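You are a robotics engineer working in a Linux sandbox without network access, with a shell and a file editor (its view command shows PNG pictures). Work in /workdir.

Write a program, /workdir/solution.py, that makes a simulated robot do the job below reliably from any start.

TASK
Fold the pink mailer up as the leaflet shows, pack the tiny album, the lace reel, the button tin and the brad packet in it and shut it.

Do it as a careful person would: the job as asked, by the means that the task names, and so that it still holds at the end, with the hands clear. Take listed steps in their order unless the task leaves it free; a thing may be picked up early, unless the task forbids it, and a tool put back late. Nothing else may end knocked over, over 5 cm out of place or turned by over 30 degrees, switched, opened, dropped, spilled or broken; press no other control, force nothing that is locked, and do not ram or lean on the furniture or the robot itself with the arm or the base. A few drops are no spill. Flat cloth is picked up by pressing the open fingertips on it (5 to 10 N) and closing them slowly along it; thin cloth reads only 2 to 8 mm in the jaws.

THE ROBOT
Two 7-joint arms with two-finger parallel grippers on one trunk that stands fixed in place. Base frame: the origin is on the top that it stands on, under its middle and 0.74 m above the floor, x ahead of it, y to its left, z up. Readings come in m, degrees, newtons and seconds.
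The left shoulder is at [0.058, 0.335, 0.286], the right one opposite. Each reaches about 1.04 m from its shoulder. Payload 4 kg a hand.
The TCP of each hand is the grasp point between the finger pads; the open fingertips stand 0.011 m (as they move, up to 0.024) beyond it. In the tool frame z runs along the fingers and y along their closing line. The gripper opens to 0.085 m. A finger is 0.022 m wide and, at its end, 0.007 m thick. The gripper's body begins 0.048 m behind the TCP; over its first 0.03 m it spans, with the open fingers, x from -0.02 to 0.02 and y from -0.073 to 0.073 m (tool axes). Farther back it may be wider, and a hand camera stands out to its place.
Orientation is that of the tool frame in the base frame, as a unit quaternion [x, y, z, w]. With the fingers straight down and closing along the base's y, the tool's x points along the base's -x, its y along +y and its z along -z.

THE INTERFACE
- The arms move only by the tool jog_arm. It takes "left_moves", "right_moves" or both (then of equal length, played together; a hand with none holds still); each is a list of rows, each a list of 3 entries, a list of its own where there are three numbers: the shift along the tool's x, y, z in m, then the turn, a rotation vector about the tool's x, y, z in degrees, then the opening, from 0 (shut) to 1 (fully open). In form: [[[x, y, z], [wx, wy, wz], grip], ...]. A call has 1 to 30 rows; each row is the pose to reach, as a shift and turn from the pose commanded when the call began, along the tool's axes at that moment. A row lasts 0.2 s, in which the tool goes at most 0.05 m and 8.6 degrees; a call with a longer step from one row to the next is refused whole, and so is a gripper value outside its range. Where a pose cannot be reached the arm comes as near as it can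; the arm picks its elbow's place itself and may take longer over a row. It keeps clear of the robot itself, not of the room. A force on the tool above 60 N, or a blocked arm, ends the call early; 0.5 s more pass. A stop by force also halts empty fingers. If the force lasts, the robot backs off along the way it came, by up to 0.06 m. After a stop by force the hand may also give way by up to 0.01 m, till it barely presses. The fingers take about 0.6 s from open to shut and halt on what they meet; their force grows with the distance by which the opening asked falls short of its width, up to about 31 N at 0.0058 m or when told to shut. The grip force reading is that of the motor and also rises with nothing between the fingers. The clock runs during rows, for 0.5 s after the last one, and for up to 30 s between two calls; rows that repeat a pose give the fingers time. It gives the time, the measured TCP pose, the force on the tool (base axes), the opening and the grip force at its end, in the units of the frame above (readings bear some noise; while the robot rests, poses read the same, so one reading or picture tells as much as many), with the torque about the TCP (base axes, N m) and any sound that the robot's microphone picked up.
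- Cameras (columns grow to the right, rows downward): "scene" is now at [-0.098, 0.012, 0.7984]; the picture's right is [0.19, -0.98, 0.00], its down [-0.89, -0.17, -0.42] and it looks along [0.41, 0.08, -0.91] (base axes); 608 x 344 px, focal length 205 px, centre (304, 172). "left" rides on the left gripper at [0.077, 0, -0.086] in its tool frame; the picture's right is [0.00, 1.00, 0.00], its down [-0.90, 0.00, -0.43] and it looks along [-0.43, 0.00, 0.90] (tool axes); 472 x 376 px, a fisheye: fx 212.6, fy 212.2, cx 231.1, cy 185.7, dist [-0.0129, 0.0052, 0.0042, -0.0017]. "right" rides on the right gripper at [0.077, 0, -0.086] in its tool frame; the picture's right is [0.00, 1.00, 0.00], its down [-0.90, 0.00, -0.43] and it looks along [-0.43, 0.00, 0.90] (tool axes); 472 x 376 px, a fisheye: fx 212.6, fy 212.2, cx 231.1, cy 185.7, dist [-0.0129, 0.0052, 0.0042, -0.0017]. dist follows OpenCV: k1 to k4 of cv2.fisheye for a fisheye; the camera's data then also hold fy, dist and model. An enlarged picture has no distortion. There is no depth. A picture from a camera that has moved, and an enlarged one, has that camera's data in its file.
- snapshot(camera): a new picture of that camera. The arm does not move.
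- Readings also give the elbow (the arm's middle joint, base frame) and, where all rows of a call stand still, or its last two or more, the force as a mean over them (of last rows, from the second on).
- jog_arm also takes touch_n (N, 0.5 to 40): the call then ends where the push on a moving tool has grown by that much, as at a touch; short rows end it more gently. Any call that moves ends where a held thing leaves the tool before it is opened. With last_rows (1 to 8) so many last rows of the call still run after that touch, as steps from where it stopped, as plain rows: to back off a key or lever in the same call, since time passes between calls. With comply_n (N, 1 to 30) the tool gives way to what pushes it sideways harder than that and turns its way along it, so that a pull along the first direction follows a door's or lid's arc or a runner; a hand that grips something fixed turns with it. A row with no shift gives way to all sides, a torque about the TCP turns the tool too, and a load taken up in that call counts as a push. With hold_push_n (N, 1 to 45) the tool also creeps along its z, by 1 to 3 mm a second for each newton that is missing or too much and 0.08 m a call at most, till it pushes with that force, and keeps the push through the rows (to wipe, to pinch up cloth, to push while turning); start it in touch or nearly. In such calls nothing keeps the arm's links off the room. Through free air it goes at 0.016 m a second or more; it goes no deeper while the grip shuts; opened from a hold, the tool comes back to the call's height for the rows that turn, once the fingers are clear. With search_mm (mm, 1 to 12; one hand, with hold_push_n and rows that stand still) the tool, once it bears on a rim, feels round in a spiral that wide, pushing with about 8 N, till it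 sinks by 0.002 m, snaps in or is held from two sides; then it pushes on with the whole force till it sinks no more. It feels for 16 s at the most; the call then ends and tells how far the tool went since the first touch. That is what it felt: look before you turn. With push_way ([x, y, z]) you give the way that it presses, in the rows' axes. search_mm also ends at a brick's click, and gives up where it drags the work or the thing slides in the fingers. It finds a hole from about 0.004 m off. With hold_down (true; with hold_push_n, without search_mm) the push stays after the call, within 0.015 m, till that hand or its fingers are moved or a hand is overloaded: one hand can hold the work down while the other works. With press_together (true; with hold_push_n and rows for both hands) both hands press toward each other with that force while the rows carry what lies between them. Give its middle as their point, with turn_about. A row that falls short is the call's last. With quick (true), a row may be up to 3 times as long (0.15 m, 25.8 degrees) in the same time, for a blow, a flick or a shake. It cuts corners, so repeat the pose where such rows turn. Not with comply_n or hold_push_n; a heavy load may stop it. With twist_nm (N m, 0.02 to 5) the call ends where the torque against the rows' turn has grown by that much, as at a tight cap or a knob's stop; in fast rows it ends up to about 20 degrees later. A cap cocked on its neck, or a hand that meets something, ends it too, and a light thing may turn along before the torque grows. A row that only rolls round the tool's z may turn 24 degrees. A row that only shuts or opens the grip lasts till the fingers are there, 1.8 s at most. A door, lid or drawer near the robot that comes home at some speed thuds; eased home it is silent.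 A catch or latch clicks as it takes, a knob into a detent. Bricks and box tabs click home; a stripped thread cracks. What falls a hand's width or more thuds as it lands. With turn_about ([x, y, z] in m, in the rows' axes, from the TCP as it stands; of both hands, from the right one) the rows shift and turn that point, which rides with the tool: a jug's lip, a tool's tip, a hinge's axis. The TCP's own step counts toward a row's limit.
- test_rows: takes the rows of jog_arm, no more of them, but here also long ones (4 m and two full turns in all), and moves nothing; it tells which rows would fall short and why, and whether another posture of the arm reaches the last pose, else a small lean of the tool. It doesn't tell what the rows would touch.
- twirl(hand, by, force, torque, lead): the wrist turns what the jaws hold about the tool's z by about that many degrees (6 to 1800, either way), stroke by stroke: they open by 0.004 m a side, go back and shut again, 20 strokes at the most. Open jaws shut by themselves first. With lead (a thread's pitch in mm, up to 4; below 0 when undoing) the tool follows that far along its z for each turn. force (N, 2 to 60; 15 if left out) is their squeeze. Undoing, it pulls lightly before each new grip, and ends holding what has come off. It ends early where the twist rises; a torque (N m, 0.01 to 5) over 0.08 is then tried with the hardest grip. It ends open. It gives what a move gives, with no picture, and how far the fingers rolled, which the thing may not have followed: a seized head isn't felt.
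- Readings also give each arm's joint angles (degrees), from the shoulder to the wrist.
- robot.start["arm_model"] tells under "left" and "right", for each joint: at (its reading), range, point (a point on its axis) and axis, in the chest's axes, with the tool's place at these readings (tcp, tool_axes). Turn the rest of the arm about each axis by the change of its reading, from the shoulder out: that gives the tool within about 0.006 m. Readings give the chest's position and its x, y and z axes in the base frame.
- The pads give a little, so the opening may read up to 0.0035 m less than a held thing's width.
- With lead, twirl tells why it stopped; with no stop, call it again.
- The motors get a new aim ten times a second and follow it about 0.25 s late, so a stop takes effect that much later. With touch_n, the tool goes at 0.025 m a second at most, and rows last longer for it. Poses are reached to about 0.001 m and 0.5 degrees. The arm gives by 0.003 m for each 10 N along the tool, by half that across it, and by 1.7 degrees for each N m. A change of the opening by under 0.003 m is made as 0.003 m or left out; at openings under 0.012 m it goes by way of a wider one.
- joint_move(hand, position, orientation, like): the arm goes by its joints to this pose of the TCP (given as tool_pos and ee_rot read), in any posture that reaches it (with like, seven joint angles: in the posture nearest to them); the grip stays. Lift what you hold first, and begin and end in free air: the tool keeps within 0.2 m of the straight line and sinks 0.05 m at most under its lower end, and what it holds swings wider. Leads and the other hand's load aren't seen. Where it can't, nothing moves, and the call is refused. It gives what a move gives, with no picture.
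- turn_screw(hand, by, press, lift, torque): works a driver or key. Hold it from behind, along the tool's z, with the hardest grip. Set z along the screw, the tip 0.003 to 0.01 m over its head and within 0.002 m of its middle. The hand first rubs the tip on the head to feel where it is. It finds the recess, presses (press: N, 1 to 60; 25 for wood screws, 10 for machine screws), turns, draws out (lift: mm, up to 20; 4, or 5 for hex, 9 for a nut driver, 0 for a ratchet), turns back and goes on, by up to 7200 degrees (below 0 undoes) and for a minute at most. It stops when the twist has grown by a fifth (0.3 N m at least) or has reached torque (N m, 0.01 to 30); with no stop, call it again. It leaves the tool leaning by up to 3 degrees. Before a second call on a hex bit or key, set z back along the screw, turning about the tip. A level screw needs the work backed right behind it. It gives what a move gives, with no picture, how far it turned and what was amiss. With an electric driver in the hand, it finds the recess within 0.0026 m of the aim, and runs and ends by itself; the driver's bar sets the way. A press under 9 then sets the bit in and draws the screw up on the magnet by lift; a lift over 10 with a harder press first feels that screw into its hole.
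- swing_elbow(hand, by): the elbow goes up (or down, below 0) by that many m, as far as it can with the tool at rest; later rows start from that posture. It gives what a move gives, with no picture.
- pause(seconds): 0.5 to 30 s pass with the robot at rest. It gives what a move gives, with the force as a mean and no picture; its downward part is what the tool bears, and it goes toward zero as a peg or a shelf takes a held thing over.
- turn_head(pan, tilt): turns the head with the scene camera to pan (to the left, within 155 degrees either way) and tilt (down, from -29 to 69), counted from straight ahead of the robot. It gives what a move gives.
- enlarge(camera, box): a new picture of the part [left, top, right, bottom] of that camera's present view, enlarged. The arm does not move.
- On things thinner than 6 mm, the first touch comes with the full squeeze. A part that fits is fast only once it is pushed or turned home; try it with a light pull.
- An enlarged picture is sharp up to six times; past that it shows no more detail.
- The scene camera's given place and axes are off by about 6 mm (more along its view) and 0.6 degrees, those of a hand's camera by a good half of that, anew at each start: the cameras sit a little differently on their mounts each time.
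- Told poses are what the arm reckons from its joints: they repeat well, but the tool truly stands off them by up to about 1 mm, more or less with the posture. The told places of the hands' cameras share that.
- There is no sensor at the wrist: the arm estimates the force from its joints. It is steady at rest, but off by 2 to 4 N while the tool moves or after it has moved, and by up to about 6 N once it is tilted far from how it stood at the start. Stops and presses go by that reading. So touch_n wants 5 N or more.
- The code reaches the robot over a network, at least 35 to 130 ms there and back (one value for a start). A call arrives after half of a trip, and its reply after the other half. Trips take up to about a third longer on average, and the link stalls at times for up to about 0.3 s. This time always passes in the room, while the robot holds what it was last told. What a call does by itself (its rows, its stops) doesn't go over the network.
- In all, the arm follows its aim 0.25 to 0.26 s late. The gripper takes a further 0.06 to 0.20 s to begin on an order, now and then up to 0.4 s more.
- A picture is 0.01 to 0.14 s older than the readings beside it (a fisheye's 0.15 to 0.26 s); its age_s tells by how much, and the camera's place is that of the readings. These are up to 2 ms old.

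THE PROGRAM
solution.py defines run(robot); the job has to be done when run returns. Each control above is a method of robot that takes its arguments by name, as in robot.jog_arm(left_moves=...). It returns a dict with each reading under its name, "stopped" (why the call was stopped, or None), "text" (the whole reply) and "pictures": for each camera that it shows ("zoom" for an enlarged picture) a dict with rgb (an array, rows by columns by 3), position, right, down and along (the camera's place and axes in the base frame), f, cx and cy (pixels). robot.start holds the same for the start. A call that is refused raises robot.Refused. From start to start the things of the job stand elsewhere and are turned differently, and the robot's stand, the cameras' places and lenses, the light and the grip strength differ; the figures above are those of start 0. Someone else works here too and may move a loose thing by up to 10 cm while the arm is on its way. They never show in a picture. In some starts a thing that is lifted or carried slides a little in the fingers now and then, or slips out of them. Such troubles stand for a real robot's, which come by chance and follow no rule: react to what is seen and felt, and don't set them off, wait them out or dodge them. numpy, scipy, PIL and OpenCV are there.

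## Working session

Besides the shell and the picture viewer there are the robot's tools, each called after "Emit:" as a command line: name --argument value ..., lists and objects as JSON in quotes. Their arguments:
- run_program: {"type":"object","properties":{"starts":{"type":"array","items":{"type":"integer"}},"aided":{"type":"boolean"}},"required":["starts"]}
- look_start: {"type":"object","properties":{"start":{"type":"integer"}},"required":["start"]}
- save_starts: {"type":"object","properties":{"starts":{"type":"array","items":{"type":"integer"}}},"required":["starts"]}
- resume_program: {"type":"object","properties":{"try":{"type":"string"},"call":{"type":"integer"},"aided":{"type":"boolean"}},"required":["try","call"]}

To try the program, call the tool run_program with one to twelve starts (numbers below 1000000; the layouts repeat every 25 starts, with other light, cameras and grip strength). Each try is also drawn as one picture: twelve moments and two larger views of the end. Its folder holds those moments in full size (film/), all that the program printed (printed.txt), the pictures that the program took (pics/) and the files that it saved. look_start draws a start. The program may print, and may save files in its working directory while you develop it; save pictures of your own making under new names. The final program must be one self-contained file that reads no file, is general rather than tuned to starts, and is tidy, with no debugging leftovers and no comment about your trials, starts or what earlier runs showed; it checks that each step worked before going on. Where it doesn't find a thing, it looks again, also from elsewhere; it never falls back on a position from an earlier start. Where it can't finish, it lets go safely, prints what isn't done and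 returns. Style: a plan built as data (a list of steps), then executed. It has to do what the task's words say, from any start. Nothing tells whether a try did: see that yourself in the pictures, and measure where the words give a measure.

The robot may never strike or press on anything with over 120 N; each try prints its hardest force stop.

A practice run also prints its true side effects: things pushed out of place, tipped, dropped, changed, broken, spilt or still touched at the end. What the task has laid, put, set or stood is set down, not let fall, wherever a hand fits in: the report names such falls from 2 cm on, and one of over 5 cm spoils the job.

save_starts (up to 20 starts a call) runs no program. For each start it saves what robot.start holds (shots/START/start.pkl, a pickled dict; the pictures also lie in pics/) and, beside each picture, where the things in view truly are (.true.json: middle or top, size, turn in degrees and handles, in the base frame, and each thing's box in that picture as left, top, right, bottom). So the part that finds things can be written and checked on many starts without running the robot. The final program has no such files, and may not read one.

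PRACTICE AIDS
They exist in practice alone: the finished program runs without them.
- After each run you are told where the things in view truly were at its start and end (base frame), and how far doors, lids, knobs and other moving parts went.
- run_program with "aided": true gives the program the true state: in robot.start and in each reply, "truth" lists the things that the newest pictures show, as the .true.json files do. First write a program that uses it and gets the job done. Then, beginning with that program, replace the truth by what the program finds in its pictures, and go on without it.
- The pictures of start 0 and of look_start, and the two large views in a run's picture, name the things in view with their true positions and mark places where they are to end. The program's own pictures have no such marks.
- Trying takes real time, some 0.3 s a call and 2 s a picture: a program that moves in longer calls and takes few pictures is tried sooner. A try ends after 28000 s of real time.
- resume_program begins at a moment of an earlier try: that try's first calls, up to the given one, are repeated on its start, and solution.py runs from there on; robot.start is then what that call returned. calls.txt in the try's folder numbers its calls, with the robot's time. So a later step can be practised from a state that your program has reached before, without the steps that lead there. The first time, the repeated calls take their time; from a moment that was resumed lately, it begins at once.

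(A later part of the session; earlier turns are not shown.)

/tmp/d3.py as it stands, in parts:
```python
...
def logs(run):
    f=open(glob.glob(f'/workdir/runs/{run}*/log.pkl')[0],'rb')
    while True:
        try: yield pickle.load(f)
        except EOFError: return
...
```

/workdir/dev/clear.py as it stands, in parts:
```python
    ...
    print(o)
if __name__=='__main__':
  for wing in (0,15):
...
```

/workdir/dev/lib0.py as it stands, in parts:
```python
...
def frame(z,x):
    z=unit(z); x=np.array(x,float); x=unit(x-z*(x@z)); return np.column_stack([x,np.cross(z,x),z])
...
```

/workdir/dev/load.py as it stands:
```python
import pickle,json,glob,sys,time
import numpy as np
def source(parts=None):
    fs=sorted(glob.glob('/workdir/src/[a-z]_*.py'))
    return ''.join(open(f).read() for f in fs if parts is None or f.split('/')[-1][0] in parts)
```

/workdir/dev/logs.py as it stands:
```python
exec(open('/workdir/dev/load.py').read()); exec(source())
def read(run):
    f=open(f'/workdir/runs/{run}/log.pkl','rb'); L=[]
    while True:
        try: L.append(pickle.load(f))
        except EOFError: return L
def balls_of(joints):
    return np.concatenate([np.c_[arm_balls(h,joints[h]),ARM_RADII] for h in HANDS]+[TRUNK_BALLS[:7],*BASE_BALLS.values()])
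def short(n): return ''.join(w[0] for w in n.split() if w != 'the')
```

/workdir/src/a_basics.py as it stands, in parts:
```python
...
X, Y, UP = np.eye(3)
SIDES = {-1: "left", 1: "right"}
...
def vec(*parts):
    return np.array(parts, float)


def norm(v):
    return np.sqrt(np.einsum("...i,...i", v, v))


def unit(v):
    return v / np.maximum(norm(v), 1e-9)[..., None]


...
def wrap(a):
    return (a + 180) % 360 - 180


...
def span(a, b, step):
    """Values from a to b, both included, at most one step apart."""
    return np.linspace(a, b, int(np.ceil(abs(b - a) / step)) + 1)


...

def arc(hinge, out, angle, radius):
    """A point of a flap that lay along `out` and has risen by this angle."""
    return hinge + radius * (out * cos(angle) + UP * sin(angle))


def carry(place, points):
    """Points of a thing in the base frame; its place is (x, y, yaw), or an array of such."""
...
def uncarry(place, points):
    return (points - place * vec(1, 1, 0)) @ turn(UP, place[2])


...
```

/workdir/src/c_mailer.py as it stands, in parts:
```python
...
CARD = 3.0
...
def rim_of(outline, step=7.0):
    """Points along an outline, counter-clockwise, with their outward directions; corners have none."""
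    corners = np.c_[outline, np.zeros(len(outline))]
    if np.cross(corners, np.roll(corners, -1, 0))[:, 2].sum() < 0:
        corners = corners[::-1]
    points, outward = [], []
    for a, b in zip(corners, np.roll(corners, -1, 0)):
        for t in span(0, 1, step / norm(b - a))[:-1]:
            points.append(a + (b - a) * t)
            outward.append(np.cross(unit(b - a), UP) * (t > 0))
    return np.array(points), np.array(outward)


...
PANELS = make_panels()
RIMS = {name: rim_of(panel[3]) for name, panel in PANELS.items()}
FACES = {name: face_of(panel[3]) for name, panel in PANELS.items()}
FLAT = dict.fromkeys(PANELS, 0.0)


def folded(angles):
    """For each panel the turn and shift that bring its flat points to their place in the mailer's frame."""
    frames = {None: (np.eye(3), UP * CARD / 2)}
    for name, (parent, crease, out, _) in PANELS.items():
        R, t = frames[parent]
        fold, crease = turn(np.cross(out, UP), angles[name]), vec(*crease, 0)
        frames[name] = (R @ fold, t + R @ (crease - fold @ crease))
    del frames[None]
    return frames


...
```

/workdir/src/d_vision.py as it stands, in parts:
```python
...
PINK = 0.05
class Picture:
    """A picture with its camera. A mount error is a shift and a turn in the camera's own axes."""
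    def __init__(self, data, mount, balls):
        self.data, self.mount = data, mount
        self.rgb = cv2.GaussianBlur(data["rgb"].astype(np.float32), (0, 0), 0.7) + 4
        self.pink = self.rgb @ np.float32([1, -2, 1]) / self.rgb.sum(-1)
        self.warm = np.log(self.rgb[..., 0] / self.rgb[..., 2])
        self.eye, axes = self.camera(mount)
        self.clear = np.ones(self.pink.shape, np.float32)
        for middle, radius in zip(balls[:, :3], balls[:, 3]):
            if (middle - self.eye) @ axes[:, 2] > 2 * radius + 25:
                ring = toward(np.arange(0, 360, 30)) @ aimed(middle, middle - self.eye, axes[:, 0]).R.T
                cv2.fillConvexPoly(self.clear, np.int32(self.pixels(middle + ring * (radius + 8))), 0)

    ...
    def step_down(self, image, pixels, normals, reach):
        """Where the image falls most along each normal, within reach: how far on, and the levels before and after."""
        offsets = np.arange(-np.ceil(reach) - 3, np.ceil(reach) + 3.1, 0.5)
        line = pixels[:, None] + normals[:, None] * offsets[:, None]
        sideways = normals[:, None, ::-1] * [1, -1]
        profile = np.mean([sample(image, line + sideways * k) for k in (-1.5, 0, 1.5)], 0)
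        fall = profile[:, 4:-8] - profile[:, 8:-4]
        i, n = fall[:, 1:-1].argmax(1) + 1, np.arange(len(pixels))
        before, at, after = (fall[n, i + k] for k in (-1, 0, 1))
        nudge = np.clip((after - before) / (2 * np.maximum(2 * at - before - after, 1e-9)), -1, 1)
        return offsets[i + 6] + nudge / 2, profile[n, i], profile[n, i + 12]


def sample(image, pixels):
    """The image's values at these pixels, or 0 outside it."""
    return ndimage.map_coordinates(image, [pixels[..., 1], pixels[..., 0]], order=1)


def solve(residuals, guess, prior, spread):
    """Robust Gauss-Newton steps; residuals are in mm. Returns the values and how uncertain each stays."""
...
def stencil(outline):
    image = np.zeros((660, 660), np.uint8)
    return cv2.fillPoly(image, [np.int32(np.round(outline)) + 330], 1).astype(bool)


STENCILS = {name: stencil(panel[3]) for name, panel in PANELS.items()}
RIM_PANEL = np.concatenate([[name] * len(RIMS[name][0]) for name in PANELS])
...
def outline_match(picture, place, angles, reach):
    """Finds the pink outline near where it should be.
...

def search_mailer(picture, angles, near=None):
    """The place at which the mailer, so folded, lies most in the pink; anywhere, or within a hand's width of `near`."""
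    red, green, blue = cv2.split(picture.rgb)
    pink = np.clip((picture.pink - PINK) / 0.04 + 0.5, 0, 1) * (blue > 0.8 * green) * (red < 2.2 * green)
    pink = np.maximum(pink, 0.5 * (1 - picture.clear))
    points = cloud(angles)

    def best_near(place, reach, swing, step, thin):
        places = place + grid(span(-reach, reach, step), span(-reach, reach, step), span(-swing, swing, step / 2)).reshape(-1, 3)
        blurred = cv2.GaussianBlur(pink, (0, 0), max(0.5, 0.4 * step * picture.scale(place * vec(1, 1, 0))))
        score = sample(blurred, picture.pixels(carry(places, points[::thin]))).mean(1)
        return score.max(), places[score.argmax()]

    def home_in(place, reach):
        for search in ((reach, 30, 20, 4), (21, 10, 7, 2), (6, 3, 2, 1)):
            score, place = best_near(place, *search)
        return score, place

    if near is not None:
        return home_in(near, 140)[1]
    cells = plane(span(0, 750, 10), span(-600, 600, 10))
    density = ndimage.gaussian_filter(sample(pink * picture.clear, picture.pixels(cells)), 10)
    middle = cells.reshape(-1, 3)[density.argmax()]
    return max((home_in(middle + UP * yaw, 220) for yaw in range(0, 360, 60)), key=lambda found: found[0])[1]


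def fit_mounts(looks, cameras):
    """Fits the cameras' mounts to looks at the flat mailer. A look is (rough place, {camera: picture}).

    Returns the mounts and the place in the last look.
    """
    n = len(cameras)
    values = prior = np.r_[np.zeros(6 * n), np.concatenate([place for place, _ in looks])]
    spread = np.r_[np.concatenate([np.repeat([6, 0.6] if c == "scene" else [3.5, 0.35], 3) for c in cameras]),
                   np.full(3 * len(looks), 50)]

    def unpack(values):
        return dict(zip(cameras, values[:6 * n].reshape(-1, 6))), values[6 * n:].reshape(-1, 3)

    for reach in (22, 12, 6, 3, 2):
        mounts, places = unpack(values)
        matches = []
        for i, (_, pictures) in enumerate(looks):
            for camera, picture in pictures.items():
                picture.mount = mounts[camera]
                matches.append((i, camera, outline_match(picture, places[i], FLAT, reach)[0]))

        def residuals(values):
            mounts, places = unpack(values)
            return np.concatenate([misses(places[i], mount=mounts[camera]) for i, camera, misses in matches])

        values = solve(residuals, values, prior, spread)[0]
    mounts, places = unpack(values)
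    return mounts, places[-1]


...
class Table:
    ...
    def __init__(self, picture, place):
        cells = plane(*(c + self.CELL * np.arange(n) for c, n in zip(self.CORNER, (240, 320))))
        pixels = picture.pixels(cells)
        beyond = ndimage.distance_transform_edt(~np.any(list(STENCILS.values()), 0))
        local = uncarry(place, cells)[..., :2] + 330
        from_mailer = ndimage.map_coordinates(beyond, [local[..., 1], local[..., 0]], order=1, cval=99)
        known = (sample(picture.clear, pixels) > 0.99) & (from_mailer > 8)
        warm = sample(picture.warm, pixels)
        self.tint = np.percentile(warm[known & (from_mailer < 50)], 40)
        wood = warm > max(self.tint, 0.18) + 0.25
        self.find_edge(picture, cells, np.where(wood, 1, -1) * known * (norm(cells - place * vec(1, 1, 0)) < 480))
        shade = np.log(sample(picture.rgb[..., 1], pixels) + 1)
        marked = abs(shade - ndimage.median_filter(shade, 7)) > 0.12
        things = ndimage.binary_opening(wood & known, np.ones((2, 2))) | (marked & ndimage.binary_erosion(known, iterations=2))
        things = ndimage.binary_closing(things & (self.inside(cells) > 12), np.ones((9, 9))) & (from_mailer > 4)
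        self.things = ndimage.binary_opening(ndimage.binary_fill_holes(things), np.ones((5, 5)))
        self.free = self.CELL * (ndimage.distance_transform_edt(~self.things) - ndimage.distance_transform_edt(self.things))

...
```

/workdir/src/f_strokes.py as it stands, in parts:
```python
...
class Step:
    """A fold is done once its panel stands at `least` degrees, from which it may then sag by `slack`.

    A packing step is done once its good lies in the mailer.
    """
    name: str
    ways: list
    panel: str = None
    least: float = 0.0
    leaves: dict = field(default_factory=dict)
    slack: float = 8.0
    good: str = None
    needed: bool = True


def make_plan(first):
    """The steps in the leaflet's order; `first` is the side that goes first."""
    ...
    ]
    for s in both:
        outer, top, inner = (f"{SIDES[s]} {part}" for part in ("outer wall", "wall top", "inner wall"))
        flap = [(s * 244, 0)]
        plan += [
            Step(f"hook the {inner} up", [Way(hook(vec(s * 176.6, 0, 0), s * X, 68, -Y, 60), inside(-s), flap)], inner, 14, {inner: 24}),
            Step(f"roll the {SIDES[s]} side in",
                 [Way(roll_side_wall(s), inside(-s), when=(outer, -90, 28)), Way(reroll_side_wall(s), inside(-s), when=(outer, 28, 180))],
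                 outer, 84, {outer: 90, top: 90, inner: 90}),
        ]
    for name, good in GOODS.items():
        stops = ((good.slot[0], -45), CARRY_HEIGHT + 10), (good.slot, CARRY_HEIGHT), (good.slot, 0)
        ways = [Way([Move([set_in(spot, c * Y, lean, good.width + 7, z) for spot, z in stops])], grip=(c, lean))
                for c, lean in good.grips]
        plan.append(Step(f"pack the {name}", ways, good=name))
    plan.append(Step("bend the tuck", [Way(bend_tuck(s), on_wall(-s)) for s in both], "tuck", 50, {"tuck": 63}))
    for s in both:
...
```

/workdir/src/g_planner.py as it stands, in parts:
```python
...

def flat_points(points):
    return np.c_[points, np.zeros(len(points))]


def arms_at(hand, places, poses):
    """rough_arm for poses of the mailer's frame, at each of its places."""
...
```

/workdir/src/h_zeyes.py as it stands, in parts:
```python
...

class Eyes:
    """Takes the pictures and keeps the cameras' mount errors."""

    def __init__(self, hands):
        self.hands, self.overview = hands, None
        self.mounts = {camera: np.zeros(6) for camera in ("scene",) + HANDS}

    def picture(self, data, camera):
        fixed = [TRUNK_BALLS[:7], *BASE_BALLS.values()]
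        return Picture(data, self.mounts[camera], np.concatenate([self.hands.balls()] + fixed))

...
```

View /workdir/pics/s.png

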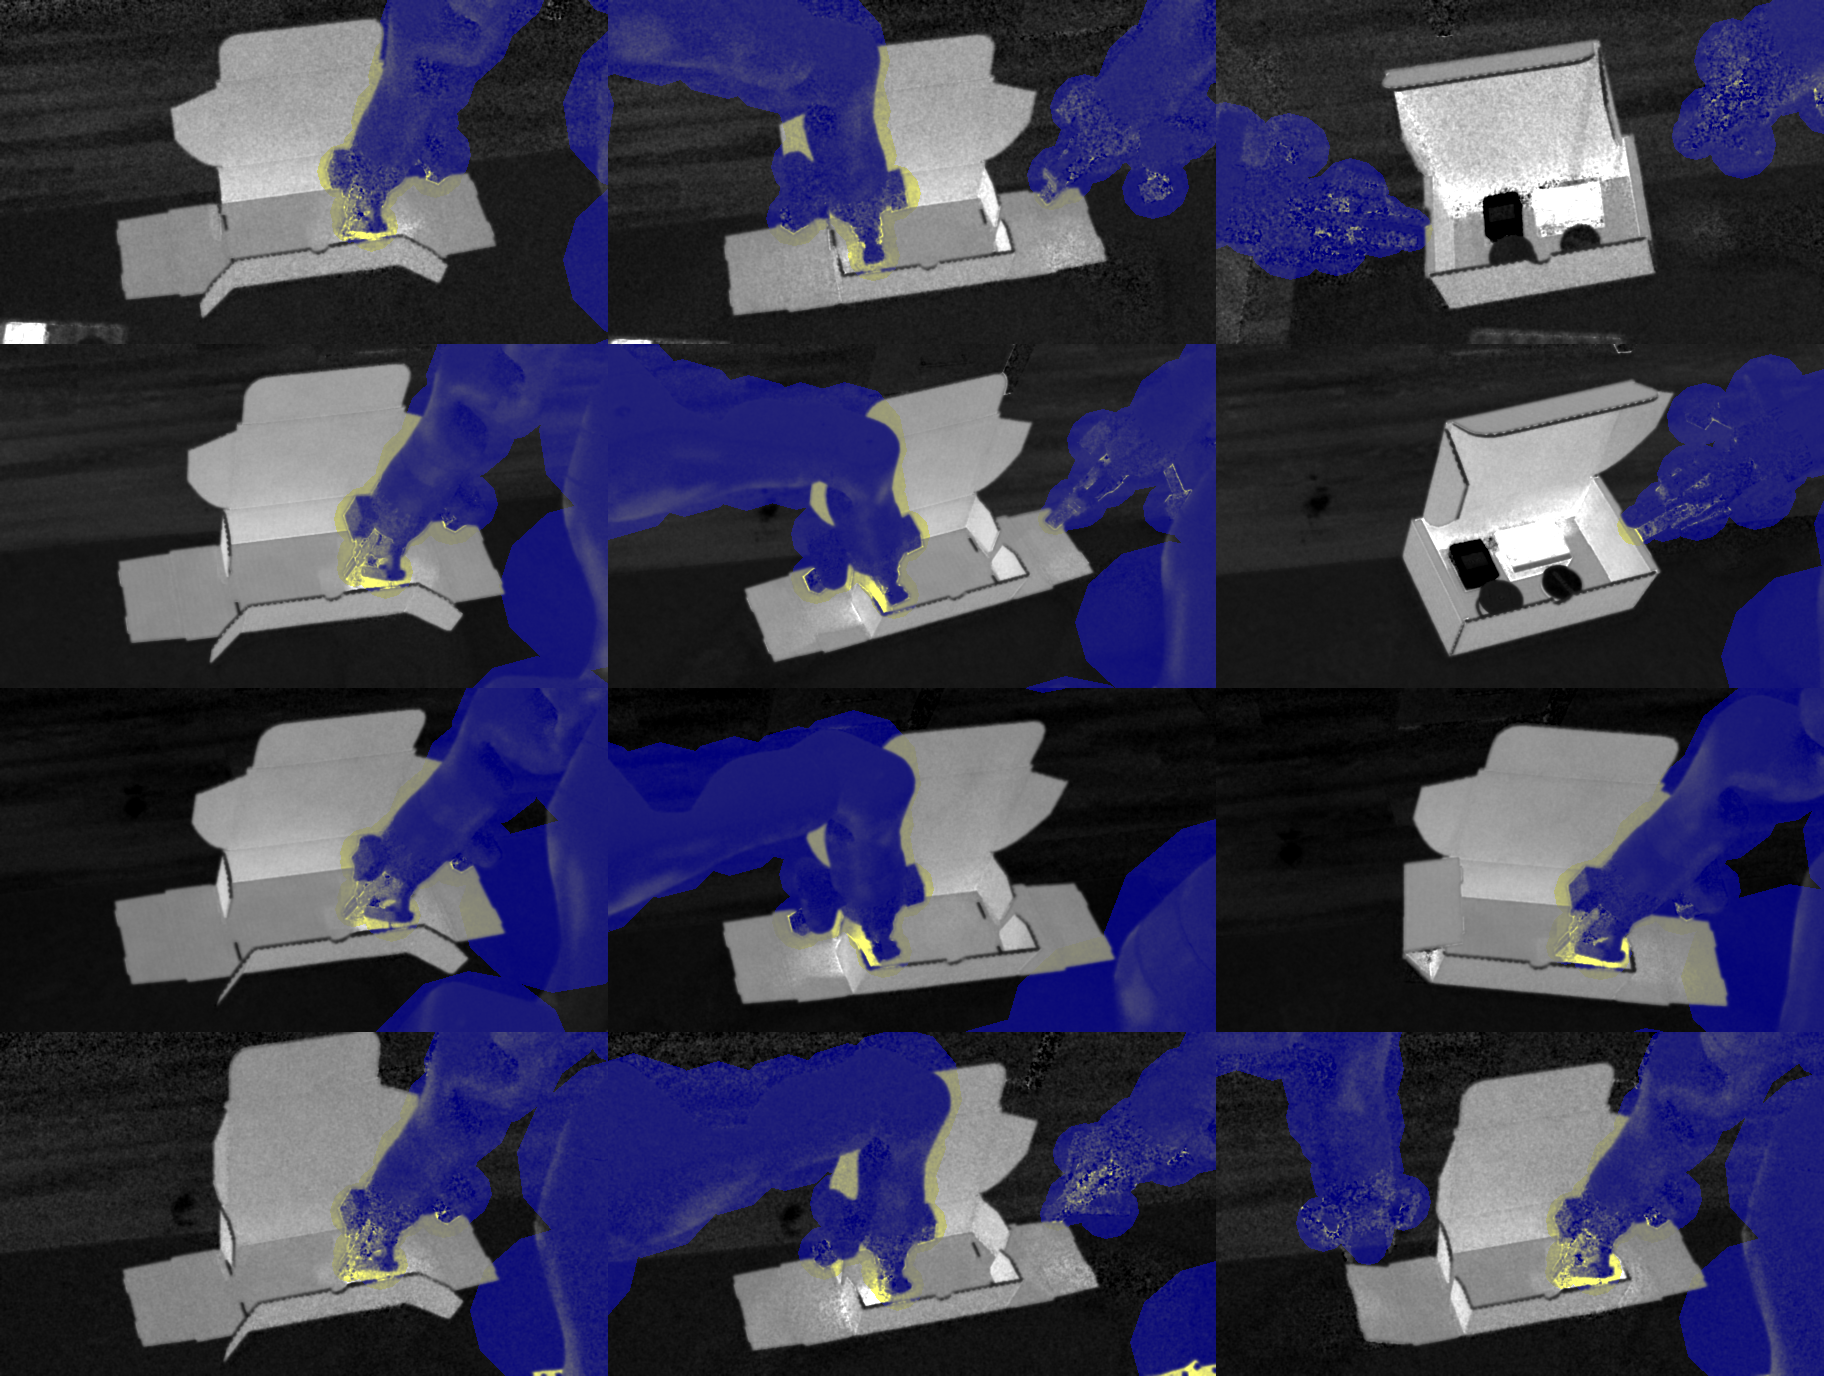

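```bash
cd /workdir; cat > /tmp/l1.py <<'E'
exec(open('/workdir/dev/logs.py').read())
for run in ['078_start13']:
    for i,e in enumerate(read(run)):
        s=e['shots'][-1]
        T=s['truth']
        print(i,e['kind'],s['n'],short(e.get('step') or '-'),' '.join(f"{short(n)}={T[n]['now']:.0f}" for n in PANELS if n in T and abs(T[n].get('now',0))>0.7 and abs(T[n]['now']-90)>.7),'| unseen',[short(n) for n in PANELS if n not in T and n!='floor'], s['mount'].round(1) if i<2 else '')
E
python3 /tmp/l1.py | cut -c1-200; cat runs/078_start13/printed.txt | tail -12 | cut -c1-200
```

```text
0 cal 15 -  | unseen ['fw', 'bw', 'l', 't', 'lbe', 'lw', 'rfe', 'rbe', 'row', 'rwt', 'riw', 'rw'] [0. 0. 0. 0. 0. 0.]
1 goods 18 -  | unseen ['fw', 'bw', 'l', 't', 'lbe', 'lw', 'rfe', 'rbe', 'row', 'rwt', 'riw', 'rw'] [ -2.1  -5.2 -13.3  -0.4   0.5  -0.6]
2 track 21 -  | unseen ['t', 'lfe', 'low', 'lwt', 'liw', 'lw'] 
3 track 24 -  | unseen ['t', 'lfe', 'low', 'lwt', 'liw', 'lw'] 
4 track 31 hfwu fw=53 | unseen ['t', 'lfe', 'low', 'lwt', 'liw', 'lw'] 
5 track 38 ffw fw=92 lfe=-39 rfe=-39 | unseen ['t', 'lbe', 'low', 'lwt', 'liw', 'lw'] 
6 track 43 - fw=92 lfe=-39 rfe=-39 | unseen ['l', 't', 'lw', 'rbe', 'riw', 'rw'] 
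7 track 47 - lfe=-39 rfe=-39 | unseen ['l', 't', 'lw', 'rbe', 'riw', 'rw'] 
8 track 50 - lfe=-39 rfe=-39 | unseen ['l', 't', 'lwt', 'liw', 'lw', 'rw'] 
9 track 53 - lfe=-39 rfe=-39 | unseen ['l', 't', 'lwt', 'liw', 'lw', 'rw'] 
10 track 58 lbw bw=40 lfe=-39 lw=1 rfe=-39 | unseen ['l', 't', 'lwt', 'liw', 'riw', 'rw'] 
11 track 61 - lw=1 rfe=-39 | unseen ['fw', 'bw', 't', 'lfe', 'low', 'lwt'] 
12 track 64 - lw=1 rfe=-39 | unseen ['bw', 'l', 't', 'lfe', 'low', 'lwt'] 
13 track 70 fbw lbe=-13 lw=1 rfe=-39 rbe=-13 | unseen ['fw', 'bw', 'l', 't', 'lfe', 'low'] 
14 track 74 - bw=88 l=1 t=-1 lbe=-13 lw=1 rfe=-39 rbe=-13 | unseen ['lfe', 'low', 'lwt', 'liw', 'rwt', 'riw'] 
15 track 77 - bw=88 l=1 lbe=-13 lw=1 rfe=-39 rbe=-13 | unseen ['t', 'lfe', 'low', 'lwt', 'liw', 'riw'] 
16 track 87 flbei bw=82 l=1 lbe=86 rfe=-39 rbe=-13 | unseen ['t', 'lfe', 'low', 'lwt', 'liw', 'lw'] 
17 track 92 flfei fw=87 bw=82 lfe=86 lbe=86 lw=1 rfe=-39 rbe=-13 | unseen ['l', 't', 'lwt', 'liw', 'riw', 'rw'] 
18 track 99 - fw=87 bw=82 l=1 t=-1 lfe=86 lbe=86 lw=1 | unseen ['rfe', 'rbe', 'row', 'rwt', 'riw', 'rw'] 
19 track 102 - fw=87 bw=81 l=1 lfe=86 lbe=86 lw=1 | unseen ['t', 'rfe', 'rbe', 'rwt', 'riw', 'rw'] 
20 track 107 frbei fw=87 bw=82 lfe=86 lbe=86 rbe=86 | unseen ['l', 't', 'liw', 'lw', 'rfe', 'riw'] 
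21 track 113 - fw=87 bw=82 t=-1 lfe=86 lbe=86 lw=1 rfe=-39 rbe=86 | unseen ['lwt', 'liw', 'row', 'rwt', 'riw', 'rw'] 
22 track 117 - bw=81 t=-1 lfe=86 lbe=86 lw=1 rfe=-39 rbe=86 | unseen ['lwt', 'liw', 'row', 'rwt', 'riw', 'rw'] 
23 track 121 - bw=81 t=-1 lfe=86 lbe=86 lw=1 | unseen ['rfe', 'rbe', 'row', 'rwt', 'riw', 'rw'] 
24 track 124 - bw=81 lfe=86 lbe=86 lw=1 rbe=86 | unseen ['t', 'rfe', 'row', 'rwt', 'riw', 'rw'] 
25 track 130 frfei fw=87 bw=81 lfe=86 lbe=86 rfe=88 rbe=86 | unseen ['l', 't', 'liw', 'lw', 'rwt', 'riw'] 
26 track 133 - fw=87 bw=81 lfe=86 lbe=86 lw=1 rfe=88 rbe=86 | unseen ['t', 'lwt', 'liw', 'row', 'rwt', 'riw'] 
27 track 136 - fw=87 bw=81 lfe=86 lbe=86 lw=1 rfe=88 rbe=86 | unseen ['t', 'low', 'lwt', 'liw', 'riw', 'rw'] 
28 track 144 hliwu fw=87 bw=81 liw=21 lw=1 rfe=88 rbe=86 | unseen ['t', 'lfe', 'lbe', 'low', 'riw', 'rw'] 
29 track 174 rlsi fw=88 bw=88 liw=101 rfe=88 rbe=86 | unseen ['t', 'lfe', 'lbe', 'low', 'lwt', 'lw'] 
30 track 179 - lwt=78 liw=101 lw=1 rfe=88 rbe=86 | unseen ['fw', 'bw', 't', 'row', 'rwt', 'riw'] 
31 track 182 - fw=88 bw=88 lwt=78 liw=101 rfe=88 | unseen ['t', 'lw', 'rbe', 'row', 'rwt', 'riw'] 
32 track 190 hriwu fw=88 bw=88 lwt=78 liw=101 riw=20 | unseen ['t', 'lw', 'rfe', 'rbe', 'row', 'rwt'] 
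33 track 216 rrsi fw=89 bw=89 lwt=78 liw=101 lw=1 riw=93 | unseen ['t', 'rfe', 'rbe', 'row', 'rwt', 'rw'] 
34 goods 223 -  | unseen ['fw', 'bw', 'l', 't', 'lfe', 'lbe', 'low', 'lwt', 'liw', 'lw', 'rfe', 'rbe', 'row', 'rwt', 'riw', 'rw'] 
35 track 231 - fw=89 bw=89 lwt=78 rwt=86 riw=93 | unseen ['t', 'lfe', 'lbe', 'low', 'liw', 'lw'] 
36 track 237 - fw=89 t=-1 lwt=78 lw=1 rwt=86 riw=93 | unseen ['bw', 'lfe', 'lbe', 'low', 'liw', 'rbe'] 
37 goods 239 - fw=89 t=-1 lwt=78 lw=1 rwt=86 riw=93 | unseen ['bw', 'lfe', 'lbe', 'low', 'liw', 'rbe'] 
38 goods 243 -  | unseen ['fw', 'bw', 'l', 't', 'lfe', 'lbe', 'low', 'lwt', 'liw', 'lw', 'rfe', 'rbe', 'row', 'rwt', 'riw', 'rw'] 
39 track 250 - fw=89 bw=89 t=-1 lwt=78 liw=101 lw=1 | unseen ['rfe', 'rbe', 'row', 'rwt', 'riw', 'rw'] 
40 track 256 - fw=89 t=-1 lwt=78 lw=1 rwt=86 riw=93 | unseen ['bw', 'lfe', 'lbe', 'low', 'liw', 'rbe'] 
41 goods 258 - fw=89 t=-1 lwt=78 lw=1 rwt=86 riw=93 | unseen ['bw', 'lfe', 'lbe', 'low', 'liw', 'rbe'] 
42 goods 262 -  | unseen ['fw', 'bw', 'l', 't', 'lfe', 'lbe', 'low', 'lwt', 'liw', 'lw', 'rfe', 'rbe', 'row', 'rwt', 'riw', 'rw'] 
43 track 269 - fw=89 bw=89 t=-1 rwt=86 riw=93 | unseen ['lfe', 'lbe', 'low', 'lwt', 'liw', 'lw'] 
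44 track 275 - fw=89 t=-1 lwt=78 lw=1 rwt=86 riw=93 | unseen ['bw', 'lfe', 'lbe', 'low', 'liw', 'rbe'] 
45 goods 277 - fw=89 t=-1 lwt=78 lw=1 rwt=86 riw=93 | unseen ['bw', 'lfe', 'lbe', 'low', 'liw', 'rbe'] 
46 goods 281 -  | unseen ['fw', 'bw', 'l', 't', 'lfe', 'lbe', 'low', 'lwt', 'liw', 'lw', 'rfe', 'rbe', 'row', 'rwt', 'riw', 'rw'] 
47 track 289 - fw=89 bw=89 t=-1 lwt=78 liw=101 lw=1 | unseen ['rfe', 'rbe', 'row', 'rwt', 'riw', 'rw'] 
48 track 295 - fw=89 t=-1 lwt=78 lw=1 rwt=86 riw=93 | unseen ['bw', 'lfe', 'lbe', 'low', 'liw', 'rbe'] 
49 goods 297 - fw=89 t=-1 lwt=78 lw=1 rwt=86 riw=93 | unseen ['bw', 'lfe', 'lbe', 'low', 'liw', 'rbe'] 
50 track 300 - fw=89 bw=89 t=-1 rwt=86 riw=93 | unseen ['lfe', 'lbe', 'low', 'lwt', 'liw', 'lw'] 
51 track 303 - fw=89 bw=89 t=-1 rwt=86 riw=93 | unseen ['lfe', 'lbe', 'low', 'lwt', 'liw', 'lw'] 
52 track 310 bt bw=89 lw=-6 rwt=86 riw=93 | unseen ['t', 'lfe', 'lbe', 'low', 'lwt', 'liw'] 
53 track 319 flwi bw=89 l=-1 t=63 rwt=86 riw=93 | unseen ['lfe', 'lbe', 'low', 'lwt', 'liw', 'lw'] 
54 track 324 - lwt=78 liw=101 lw=92 rwt=86 riw=93 | unseen ['fw', 'bw', 'l', 't', 'lfe', 'lbe'] 
55 track 327 - lwt=78 liw=102 lw=92 rwt=86 riw=93 | unseen ['fw', 'bw', 'l', 't', 'rfe', 'rbe'] 
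56 track 334 frwi lwt=78 liw=101 lw=92 rwt=91 riw=88 rw=13 | unseen ['fw', 'bw', 'l', 't', 'rfe', 'rbe'] 
57 track 339 frwi lwt=79 liw=100 lw=92 rwt=92 rw=6 | unseen ['fw', 'bw', 'l', 't', 'rbe', 'riw'] 
      214 m6.0 F [-2, 1, -2] err [0, 0, 0] w 30 box [3, 6, 3] fw=89 bw=89 lfe=90 lbe=90 low=90 lwt=78 liw=101 rwt=86 riw=93
#190 t=488 rrsi R14 w0 -> 90 moved [6, -2, 3] lwt=78 liw=101 riw=93
#216 t=527 pack the tiny album True [-0.1 -0.9] 0
#239 t=556 pack the lace reel True [-0.3  0.1] 76
#258 t=583 pack the button tin True [0.7 0.7] -76
#277 t=636 pack the brad packet True [ 0.1 -0.2] 0
#297 t=671 bt L58 w0 -> 63 moved [1, 0, 0] lw=-6 rwt=86 riw=93
#310 t=698 flwi L60 w0 -> 91 moved [0, 0, 0] t=63 rwt=86 riw=93
#319 t=732 frwi R49 w0 -> 13 moved [-8, -6, -5] lwt=78 liw=101 lw=92 riw=88 rw=13
#334 t=748 frwi R64 w0 -> 6 moved [4, -1, 0] lwt=79 liw=100 lw=92 rwt=92 rw=6
Stopped: could not fold the right wing in.
Not done: fold the right wing in; shut the lid
```

```bash
cd /workdir; cp -r src /tmp/src_ctx8; python3 - <<'E'
import re
p='/workdir/src/d_vision.py'; s=open(p).read()
s=s.replace('''        self.warm = np.log(self.rgb[..., 0] / self.rgb[..., 2])
''','''        red, green, blue = cv2.split(self.rgb)
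        self.card = np.clip((self.pink - PINK) / 0.04 + 0.5, 0, 1) * (blue > 0.8 * green) * (red < 2.2 * green)
        self.warm = np.log(red / blue)
''')
s=s.replace('''        return offsets[i + 6] + nudge / 2, profile[n, i], profile[n, i + 12]
''','''        return offsets[i + 6] + nudge / 2, profile[n, i], np.min([profile[n, i + k] for k in (8, 10, 12)], 0)
''')
a=s.index('STENCILS = {'); b=s.index('def search_mailer')
s=s[:a]+'''def cut_marks(name):
    """Which points of a panel's rim lie on a cut edge rather than on a crease."""
    u, v = np.int32(np.round(RIMS[name][0] + 2.5 * RIMS[name][1])[:, :2].T) + 330
    return ~np.any([STENCILS[i, v, u] for i, other in enumerate(PANELS) if other == PANELS[name][0] or PANELS[other][0] == name], 0)


STENCILS = np.array([stencil(panel[3]) for panel in PANELS.values()])
RIM_PANEL = np.concatenate([[i] * len(RIMS[name][0]) for i, name in enumerate(PANELS)])
RIM_POINT, RIM_OUT = (np.concatenate([RIMS[name][k] for name in PANELS]) for k in (0, 1))
RIM_CUT = np.concatenate([cut_marks(name) for name in PANELS])


def first_hit(frames, eye, points):
    """How far beyond each point the ray from the eye first meets the card; all in the mailer's frame."""
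    R, t = frames
    start, way = (eye - t)[:, None] @ R, unit(points - eye) @ R
    length = -start[..., 2] / np.where(abs(way[..., 2]) < 1e-6, 1e-6, way[..., 2])
    u, v = (np.clip(start[..., k] + way[..., k] * length + 330.5, 0, 659).astype(int) for k in (0, 1))
    return np.where(STENCILS[np.arange(len(R))[:, None], v, u], length, np.inf).min(0) - norm(points - eye)


def rims(frames, eye):
    """The rims of the faces that are turned to the eye, and which way is outward from each."""
    R, t = frames
    side = np.sign(np.sum((eye - t) * R[..., 2], 1))[RIM_PANEL, None]
    return (np.einsum("nij,nj->ni", R[RIM_PANEL], RIM_POINT + UP * side * CARD / 2) + t[RIM_PANEL],
            np.einsum("nij,nj->ni", R[RIM_PANEL], RIM_OUT))


class Outline:
    """The card's edges, looked for within reach of where they should be.

    An edge shows against the background, or as a dull line on the pink where its cut face is turned to the eye.
    """

    def __init__(self, picture, place, angles, reach):
        self.picture, self.eye, frames = picture, uncarry(place, picture.eye), folded(angles)
        points, out = rims(frames, self.eye)
        rays, along = unit(points - self.eye), np.einsum("nij,nj->ni", frames[0][RIM_PANEL], np.cross(UP, RIM_OUT))
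        across = unit(np.cross(along, rays))
        across *= np.sign(np.sum(across * out, 1, keepdims=True))
        shows = np.all([np.isinf(first_hit(frames, self.eye, points + across * d)) for d in (3, 4 + reach / 2)], 0)
        if reach < 7:
            shows |= RIM_CUT & (np.sum(out * rays, 1) < -0.55) & (first_hit(frames, self.eye, points + across * 1.5) > -4)
        pixels = picture.pixels(carry(place, points))
        chosen = np.flatnonzero(shows & (norm(across) > 0.5) & (sample(picture.clear, pixels) > 0.5))
        pixels, normals = pixels[chosen], picture.pixels(carry(place, points + across))[chosen] - pixels[chosen]
        scale, normals = norm(normals), unit(normals)
        offset, inside, outside = picture.step_down(picture.pink, pixels, normals, reach * picture.scale(place * vec(1, 1, 0)))
        self.panel = RIM_PANEL[chosen]
        self.found = (inside > PINK) & (outside < inside - 0.045) & (abs(offset) < reach * scale + 0.5)
        self.index, self.seen, self.normals = (a[self.found] for a in (chosen, pixels + normals * offset[:, None], normals / scale[:, None]))

    def misses(self, place, angles, mount=None):
        """How far the edges that were found lie from where these values put them."""
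        points = carry(place, rims(folded(angles), self.eye)[0][self.index])
        return np.sum((self.picture.pixels(points, mount) - self.seen) * self.normals, 1)

    def share(self, name=None):
        """How much was found of all the edges, or of one panel's."""
        if name is None:
            return self.found.sum() / max(len(self.found), 30)
        own = self.found[self.panel == list(PANELS).index(name)]
        return (own.sum() + 3) / (len(own) + 3)


def agreement(picture, place, angles):
    """How well the mailer, so placed and folded, covers the pink and meets its edges."""
    cover = np.zeros(picture.card.shape, np.uint8)
    for R, t, panel in zip(*folded(angles), PANELS.values()):
        corners = picture.pixels(carry(place, flat_points(panel[3]) @ R.T + t))
        cv2.fillPoly(cover, [np.int32(corners * 16)], 1, shift=4)
    area = np.sum((picture.card - 0.5) * picture.clear * cover) / picture.scale(place * vec(1, 1, 0)) ** 2
    return area / 40 + np.sum(Outline(picture, place, angles, 3).found - 0.45)


def refine(picture, place, angles, give, reaches):
    """Fits the place, and the angles of the panels that may give by so many degrees, to the edges."""
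    def unpack(values):
        return values[:3], {**angles, **dict(zip(give, values[3:]))}

    values = prior = np.r_[place, [angles[name] for name in give]]
    for reach in reaches:
        outline = Outline(picture, *unpack(values), reach)
        if outline.found.sum() > 10:
            values = solve(lambda v: outline.misses(*unpack(v)), values, prior, np.r_[10, 10, 4, list(give.values())])[0]
    return unpack(values)


def fit_mailer(picture, place, guesses, loose, watched):
    """The place and angles that explain a picture, starting from guesses at the angles of which the first is the likeliest.

    Only the loose panels can have turned. The watched ones, and those whose edges are missed, are tried at all angles.
    """
    def give(angles):
        return {name: 6.0 if name in watched else 2.0 if abs(angles[name]) > 8 else 0.7 for name in loose}

    fits = [refine(picture, refine(picture, place, angles, {}, (14, 8))[0], angles, give(angles), (6, 4)) for angles in guesses]
    place, angles = fits[np.argmax([agreement(picture, *fit) + 3 * (fit is fits[0]) for fit in fits])]
    for name in loose:
        if name in watched or Outline(picture, place, angles, 3.5).share(name) < 0.6:
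            tried = [angles] + [{**angles, name: a} for a in span(*swing_range(name), 4)]
            best = tried[np.argmax([agreement(picture, place, a) + 4 * (a is angles) for a in tried])]
            if best is not angles:
                place, angles = refine(picture, place, best, {**give(best), name: 6.0}, (6, 4))
    return refine(picture, place, angles, give(angles), (3,))


'''+s[b:]
s=s.replace('''    red, green, blue = cv2.split(picture.rgb)
    pink = np.clip((picture.pink - PINK) / 0.04 + 0.5, 0, 1) * (blue > 0.8 * green) * (red < 2.2 * green)
    pink = np.maximum(pink, 0.5 * (1 - picture.clear))
    points = cloud(angles)
''','''    pink, points = np.maximum(picture.card, 0.5 * (1 - picture.clear)), cloud(angles)
''')
s=s.replace("outline_match(picture, places[i], FLAT, reach)[0]))","Outline(picture, places[i], FLAT, reach)))")
s=s.replace("[misses(places[i], mount=mounts[camera]) for i, camera, misses in matches]","[outline.misses(places[i], FLAT, mounts[camera]) for i, camera, outline in matches]")
s=s.replace("~np.any(list(STENCILS.values()), 0)","~STENCILS.any(0)")
open(p,'w').write(s)
p='/workdir/src/c_mailer.py'; s=open(p).read()
a=s.index('def folded(')
s=s[:a]+'''def swing_range(name):
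    """The angles at which a panel can be met."""
    return {"ear": (-72, 124), "wing": (-28, 124), "tuck": (-8, 120), "lid": (-16, 96)}.get(name.split()[-1], (0, 116))


def folded(angles):
    """The turns and the shifts, one for each panel, that bring its flat points to their place in the mailer's frame."""
    folds = Rotation.from_rotvec(HINGES * np.radians([angles[name] for name in PANELS])[:, None]).as_matrix()
    frames = {None: (np.eye(3), UP * CARD / 2)}
    for fold, (name, (parent, crease, _, _)) in zip(folds, PANELS.items()):
        (R, t), crease = frames[parent], vec(*crease, 0)
        frames[name] = (R @ fold, t + R @ (crease - fold @ crease))
    return tuple(np.array([frames[name][k] for name in PANELS]) for k in (0, 1))


def cloud(angles, names=PANELS):
    """Points all over the named panels, in the mailer's frame."""
    return np.concatenate([FACES[name] @ R.T + t for R, t, name in zip(*folded(angles), PANELS) if name in names])


def outline_cloud(angles):
    return np.concatenate([RIMS[name][0][::4] @ R.T + t for R, t, name in zip(*folded(angles), PANELS)])


'''
s=s.replace('''FLAT = dict''','''HINGES = np.array([np.cross(panel[2], UP) for panel in PANELS.values()])
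FLAT = dict''')
s=s.replace("corners = np.c_[outline, np.zeros(len(outline))]","corners = flat_points(outline)")
open(p,'w').write(s)
p='/workdir/src/g_planner.py'; s=open(p).read()
s=s.replace('''def flat_points(points):
    return np.c_[points, np.zeros(len(points))]


''','')
open(p,'w').write(s)
p='/workdir/src/a_basics.py'; s=open(p).read()
s=s.replace('''def arc(''','''def flat_points(points):
    return np.c_[points, np.zeros(len(points))]


def arc(''')
open(p,'w').write(s)
E
grep -n "folded(\|outline_match\|STENCILS" -r src dev/fake.py dev/clear.py dev/aid.py | cut -c1-140
cat > dev/ttrack.py <<'E'
# replays the tracker on logged pictures, feeding it its own earlier results
import sys,time
exec(open('/workdir/dev/logs.py').read())
def draw(pic,place,angles,name):
    im=cv2.resize(np.ascontiguousarray(pic.data['rgb'][...,::-1]),None,fx=2,fy=2,interpolation=cv2.INTER_CUBIC)
    o=Outline(pic,place,angles,3)
    for R,t,panel in zip(*folded(angles),PANELS.values()):
        cv2.polylines(im,[np.int32((pic.pixels(carry(place,flat_points(panel[3])@R.T+t))*2+.5)*16)],True,(255,200,0),1,cv2.LINE_AA,4)
    for p in o.seen: cv2.circle(im,tuple(np.int32(p*2+.5)),2,(0,160,0),-1)
    cv2.imwrite(f'/workdir/pics/{name}.png',im)
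def replay(run,only=None,show=()):
    plan={s.name:s for s in make_plan(-1)}; angles=dict(FLAT); place=None; worst=[]; t0=time.time()
    for i,e in enumerate(read(run)):
        if e['kind']!='track': continue
        s=e['shots'][-1]; T=s['truth']; step=plan.get(e['step'])
        pic=Picture(s['data'],s['mount'],balls_of(s['joints']))
        if only is not None:
            if i not in only: continue
            angles=dict(e['angles'])
        place,angles=fit_mailer(pic,e['place']+np.random.RandomState(i).randn(3)*(2,2,.7),guesses_for(angles,step),loose_panels(angles),list(step.leaves) if step else [])
        sh=Outline(pic,place,angles,3).share()
        err=place-s['place'] if s['place'] is not None else vec(0,0,0); err[2]=wrap(err[2]); worst.append(err)
        off=' '.join(f"{short(n)} {angles[n]:.0f}/{T[n]['now']:.0f}" for n in PANELS if n in T and 'now' in T[n] and (abs(angles[n]-T[n]['now'])>(5 if 'top' not in n and 'inner' not in n else 13) or step and n==step.panel))
        if step or off or norm(err*(1,1,2))>2.5 or sh<.85 or only: print(run,i,short(e['step'] or '-'),'share %.2f'%sh,err.round(1),off)
        if i in show: draw(pic,place,angles,f't{i}')
    w=np.array(worst); print(run,'mean',w.mean(0).round(2),'sd',w.std(0).round(2),'secs/look %.2f'%((time.time()-t0)/len(w)))
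if __name__=='__main__':
    only=[int(x) for x in sys.argv[2].split(',')] if len(sys.argv)>2 else None
    for run in sys.argv[1].split(','): replay(run,only,only or ())
E
python3 - <<'E'
p='/workdir/src/h_zeyes.py'; s=open(p).read()
s=s.replace('''class Eyes:''','''def loose_panels(angles):
    """The panels that can still turn: a side that has latched is fixed, and so are the ears inside it."""
    latched = [side for side in SIDES.values() if angles[side + " outer wall"] > 84 and angles[side + " inner wall"] > 80]
    return [name for name in list(PANELS)[1:] if "wing" in name or name.split()[0] not in latched]


def guesses_for(angles, step):
    """The angles as a step should leave them, as it may leave them, and as they were."""
    return [{**angles, **outcome} for outcome in ([step.leaves, *step.mishaps, {}] if step else [{}])]


class Eyes:''')
open(p,'w').write(s)
p='/workdir/src/f_strokes.py'; s=open(p).read()
s=s.replace('''    needed: bool = True
''','''    needed: bool = True
    mishaps: tuple = ()
''')
s=s.replace('''outer, 84, {outer: 90, top: 90, inner: 90}),''','''outer, 84, {outer: 90, top: 90, inner: 90}, mishaps=({outer: 52, top: 37, inner: 70},)),''')
open(p,'w').write(s)
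E
python3 dev/ttrack.py 078_start20 2>&1 | cut -c1-200
```

```text
src/c_mailer.py:66:def folded(angles):
src/c_mailer.py:78:    return np.concatenate([FACES[name] @ R.T + t for R, t, name in zip(*folded(angles), PANELS) if name in names])
src/c_mailer.py:82:    return np.concatenate([RIMS[name][0][::4] @ R.T + t for R, t, name in zip(*folded(angles), PANELS)])
src/d_vision.py:80:    return ~np.any([STENCILS[i, v, u] for i, other in enumerate(PANELS) if other == PANELS[name][0] or PANELS[other][0] =
src/d_vision.py:83:STENCILS = np.array([stencil(panel[3]) for panel in PANELS.values()])
src/d_vision.py:95:    return np.where(STENCILS[np.arange(len(R))[:, None], v, u], length, np.inf).min(0) - norm(points - eye)
src/d_vision.py:113:        self.picture, self.eye, frames = picture, uncarry(place, picture.eye), folded(angles)
src/d_vision.py:132:        points = carry(place, rims(folded(angles), self.eye)[0][self.index])
src/d_vision.py:146:    for R, t, panel in zip(*folded(angles), PANELS.values()):
src/d_vision.py:247:        beyond = ndimage.distance_transform_edt(~STENCILS.any(0))
dev/clear.py:7:    R,t=folded(angles)[name]; return np.r_[face_of(PANELS[name][3],5),rim_of(PANELS[name][3],3)[0]]@R.T+t
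078_start20 4 hfwu share 1.00 [0.8 0.3 0.1] fw 55/56
078_start20 7 ffw share 0.95 [0.8 0.4 0. ] fw 93/92
078_start20 12 lbw share 1.00 [1.  1.2 0. ] bw 43/41
078_start20 15 fbw share 0.99 [2.1 0.9 0.3] 
078_start20 18 flbei share 0.94 [ 1.4  0.5 -0.2] lbe 88/85
078_start20 19 flfei share 1.00 [ 0.6  1.4 -0.2] lfe 86/87
078_start20 22 frbei share 0.99 [ 1.2  0.9 -0.1] rbe 86/86
078_start20 23 frfei share 0.99 [0.6 1.2 0.2] rfe 89/87
078_start20 26 hliwu share 0.92 [ 0.3  0.8 -0. ] liw 20/23
078_start20 27 rlsi share 0.96 [ 0.   1.1 -0.1] 
078_start20 28 - share 0.96 [ 0.2  1.4 -0.2] lwt 6/90
078_start20 29 - share 0.96 [-0.2  1.6  0.1] lwt 6/90
078_start20 30 hriwu share 0.96 [ 0.   1.7 -0.1] lwt 6/89 riw 22/23
078_start20 31 - share 0.96 [-0.4  1.1 -0.1] lwt 6/89
078_start20 32 - share 0.97 [-0.4 -1.1  0.6] lwt 6/89
078_start20 33 - share 0.92 [0.4 1.1 0.6] lwt 6/89
078_start20 34 - share 0.89 [0.8 1.3 0.6] lwt 6/89
078_start20 35 rrsi share 0.95 [1.  1.  0.4] lwt 6/89
078_start20 37 - share 0.97 [-0.4  0.6  0.5] lwt 6/89 rbe 84/90 rwt 9/85
078_start20 38 - share 0.98 [-0.3  0.6 -0. ] lwt 6/89
078_start20 41 - share 0.95 [0.2 0.9 0.3] lwt 6/89
078_start20 42 - share 0.98 [0.1 0.9 0.3] lwt 6/89
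078_start20 45 - share 0.97 [-0.1  0.6  0.4] rbe 84/90 rwt 9/85
078_start20 46 - share 0.98 [0.1 0.8 0.3] lwt 6/89
078_start20 49 - share 0.99 [0.1 1.  0.1] lwt 6/89
078_start20 50 - share 0.98 [-0.   0.8  0.3] lwt 6/89
078_start20 52 - share 0.98 [0.2 0.8 0.3] lwt 6/89
078_start20 53 - share 0.98 [0.1 1.  0. ] lwt 6/89
078_start20 54 bt share 0.96 [0.6 1.4 0.4] lwt 6/89 rw -1/-7
078_start20 55 - share 0.95 [ 0.2  1.  -0.1] lwt 6/89 rwt 9/85 rw -1/-7
078_start20 56 - share 0.93 [0.5 1.4 0.3] lwt 6/89 rbe 84/90 rwt 9/85 rw -1/-7
078_start20 57 flwi share 0.91 [0.2 1.8 0.1] lwt 6/89 lw 92/93 rbe 84/90 rwt 9/85 rw -1/-7
078_start20 58 - share 0.98 [ 0.2  1.1 -0.2] lwt 6/89 rbe 84/90 rwt 9/85 rw -1/-7
078_start20 59 - share 0.95 [ 0.5  1.5 -0.2] lwt 6/89 rwt 9/85 rw -1/-7
078_start20 60 frwi share 0.94 [ 0.4  1.9 -0.2] lwt 6/89 rwt 9/84 rw 93/93
078_start20 61 - share 0.95 [ 0.3  1.7 -0.2] lwt 6/89 rwt 9/84
078_start20 62 - share 0.92 [ 0.4  2.  -0.2] lwt 6/89 rbe 84/90 rwt 9/84
078_start20 63 sl share 0.94 [ 0.4  1.  -0.1] l 102/91 rbe 84/90 rwt 9/84
078_start20 mean [0.55 0.93 0.09] sd [0.56 0.52 0.24] secs/look 0.16
```

```bash
cd /workdir; python3 dev/ttrack.py 078_start20 27,63,35,54 | cut -c1-200; python3 - <<'E'
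import cv2,numpy as np
im=[cv2.imread(f'/workdir/pics/t{i}.png')[:, 150:1066] for i in (27,35,54,63)]
cv2.imwrite('/workdir/pics/s.png',np.vstack([np.hstack(im[:2]),np.hstack(im[2:])]))
E
```

```text
078_start20 27 rlsi share 0.97 [ 0.1  1.  -0.2] 
078_start20 35 rrsi share 0.98 [1.3 1.6 0.4] 
078_start20 54 bt share 0.93 [1.  1.5 0.2] rw -0/-7
078_start20 63 sl share 0.91 [ 0.8  1.5 -0.4] l 101/91
078_start20 mean [0.81 1.4  0.01] sd [0.44 0.23 0.29] secs/look 0.48
```

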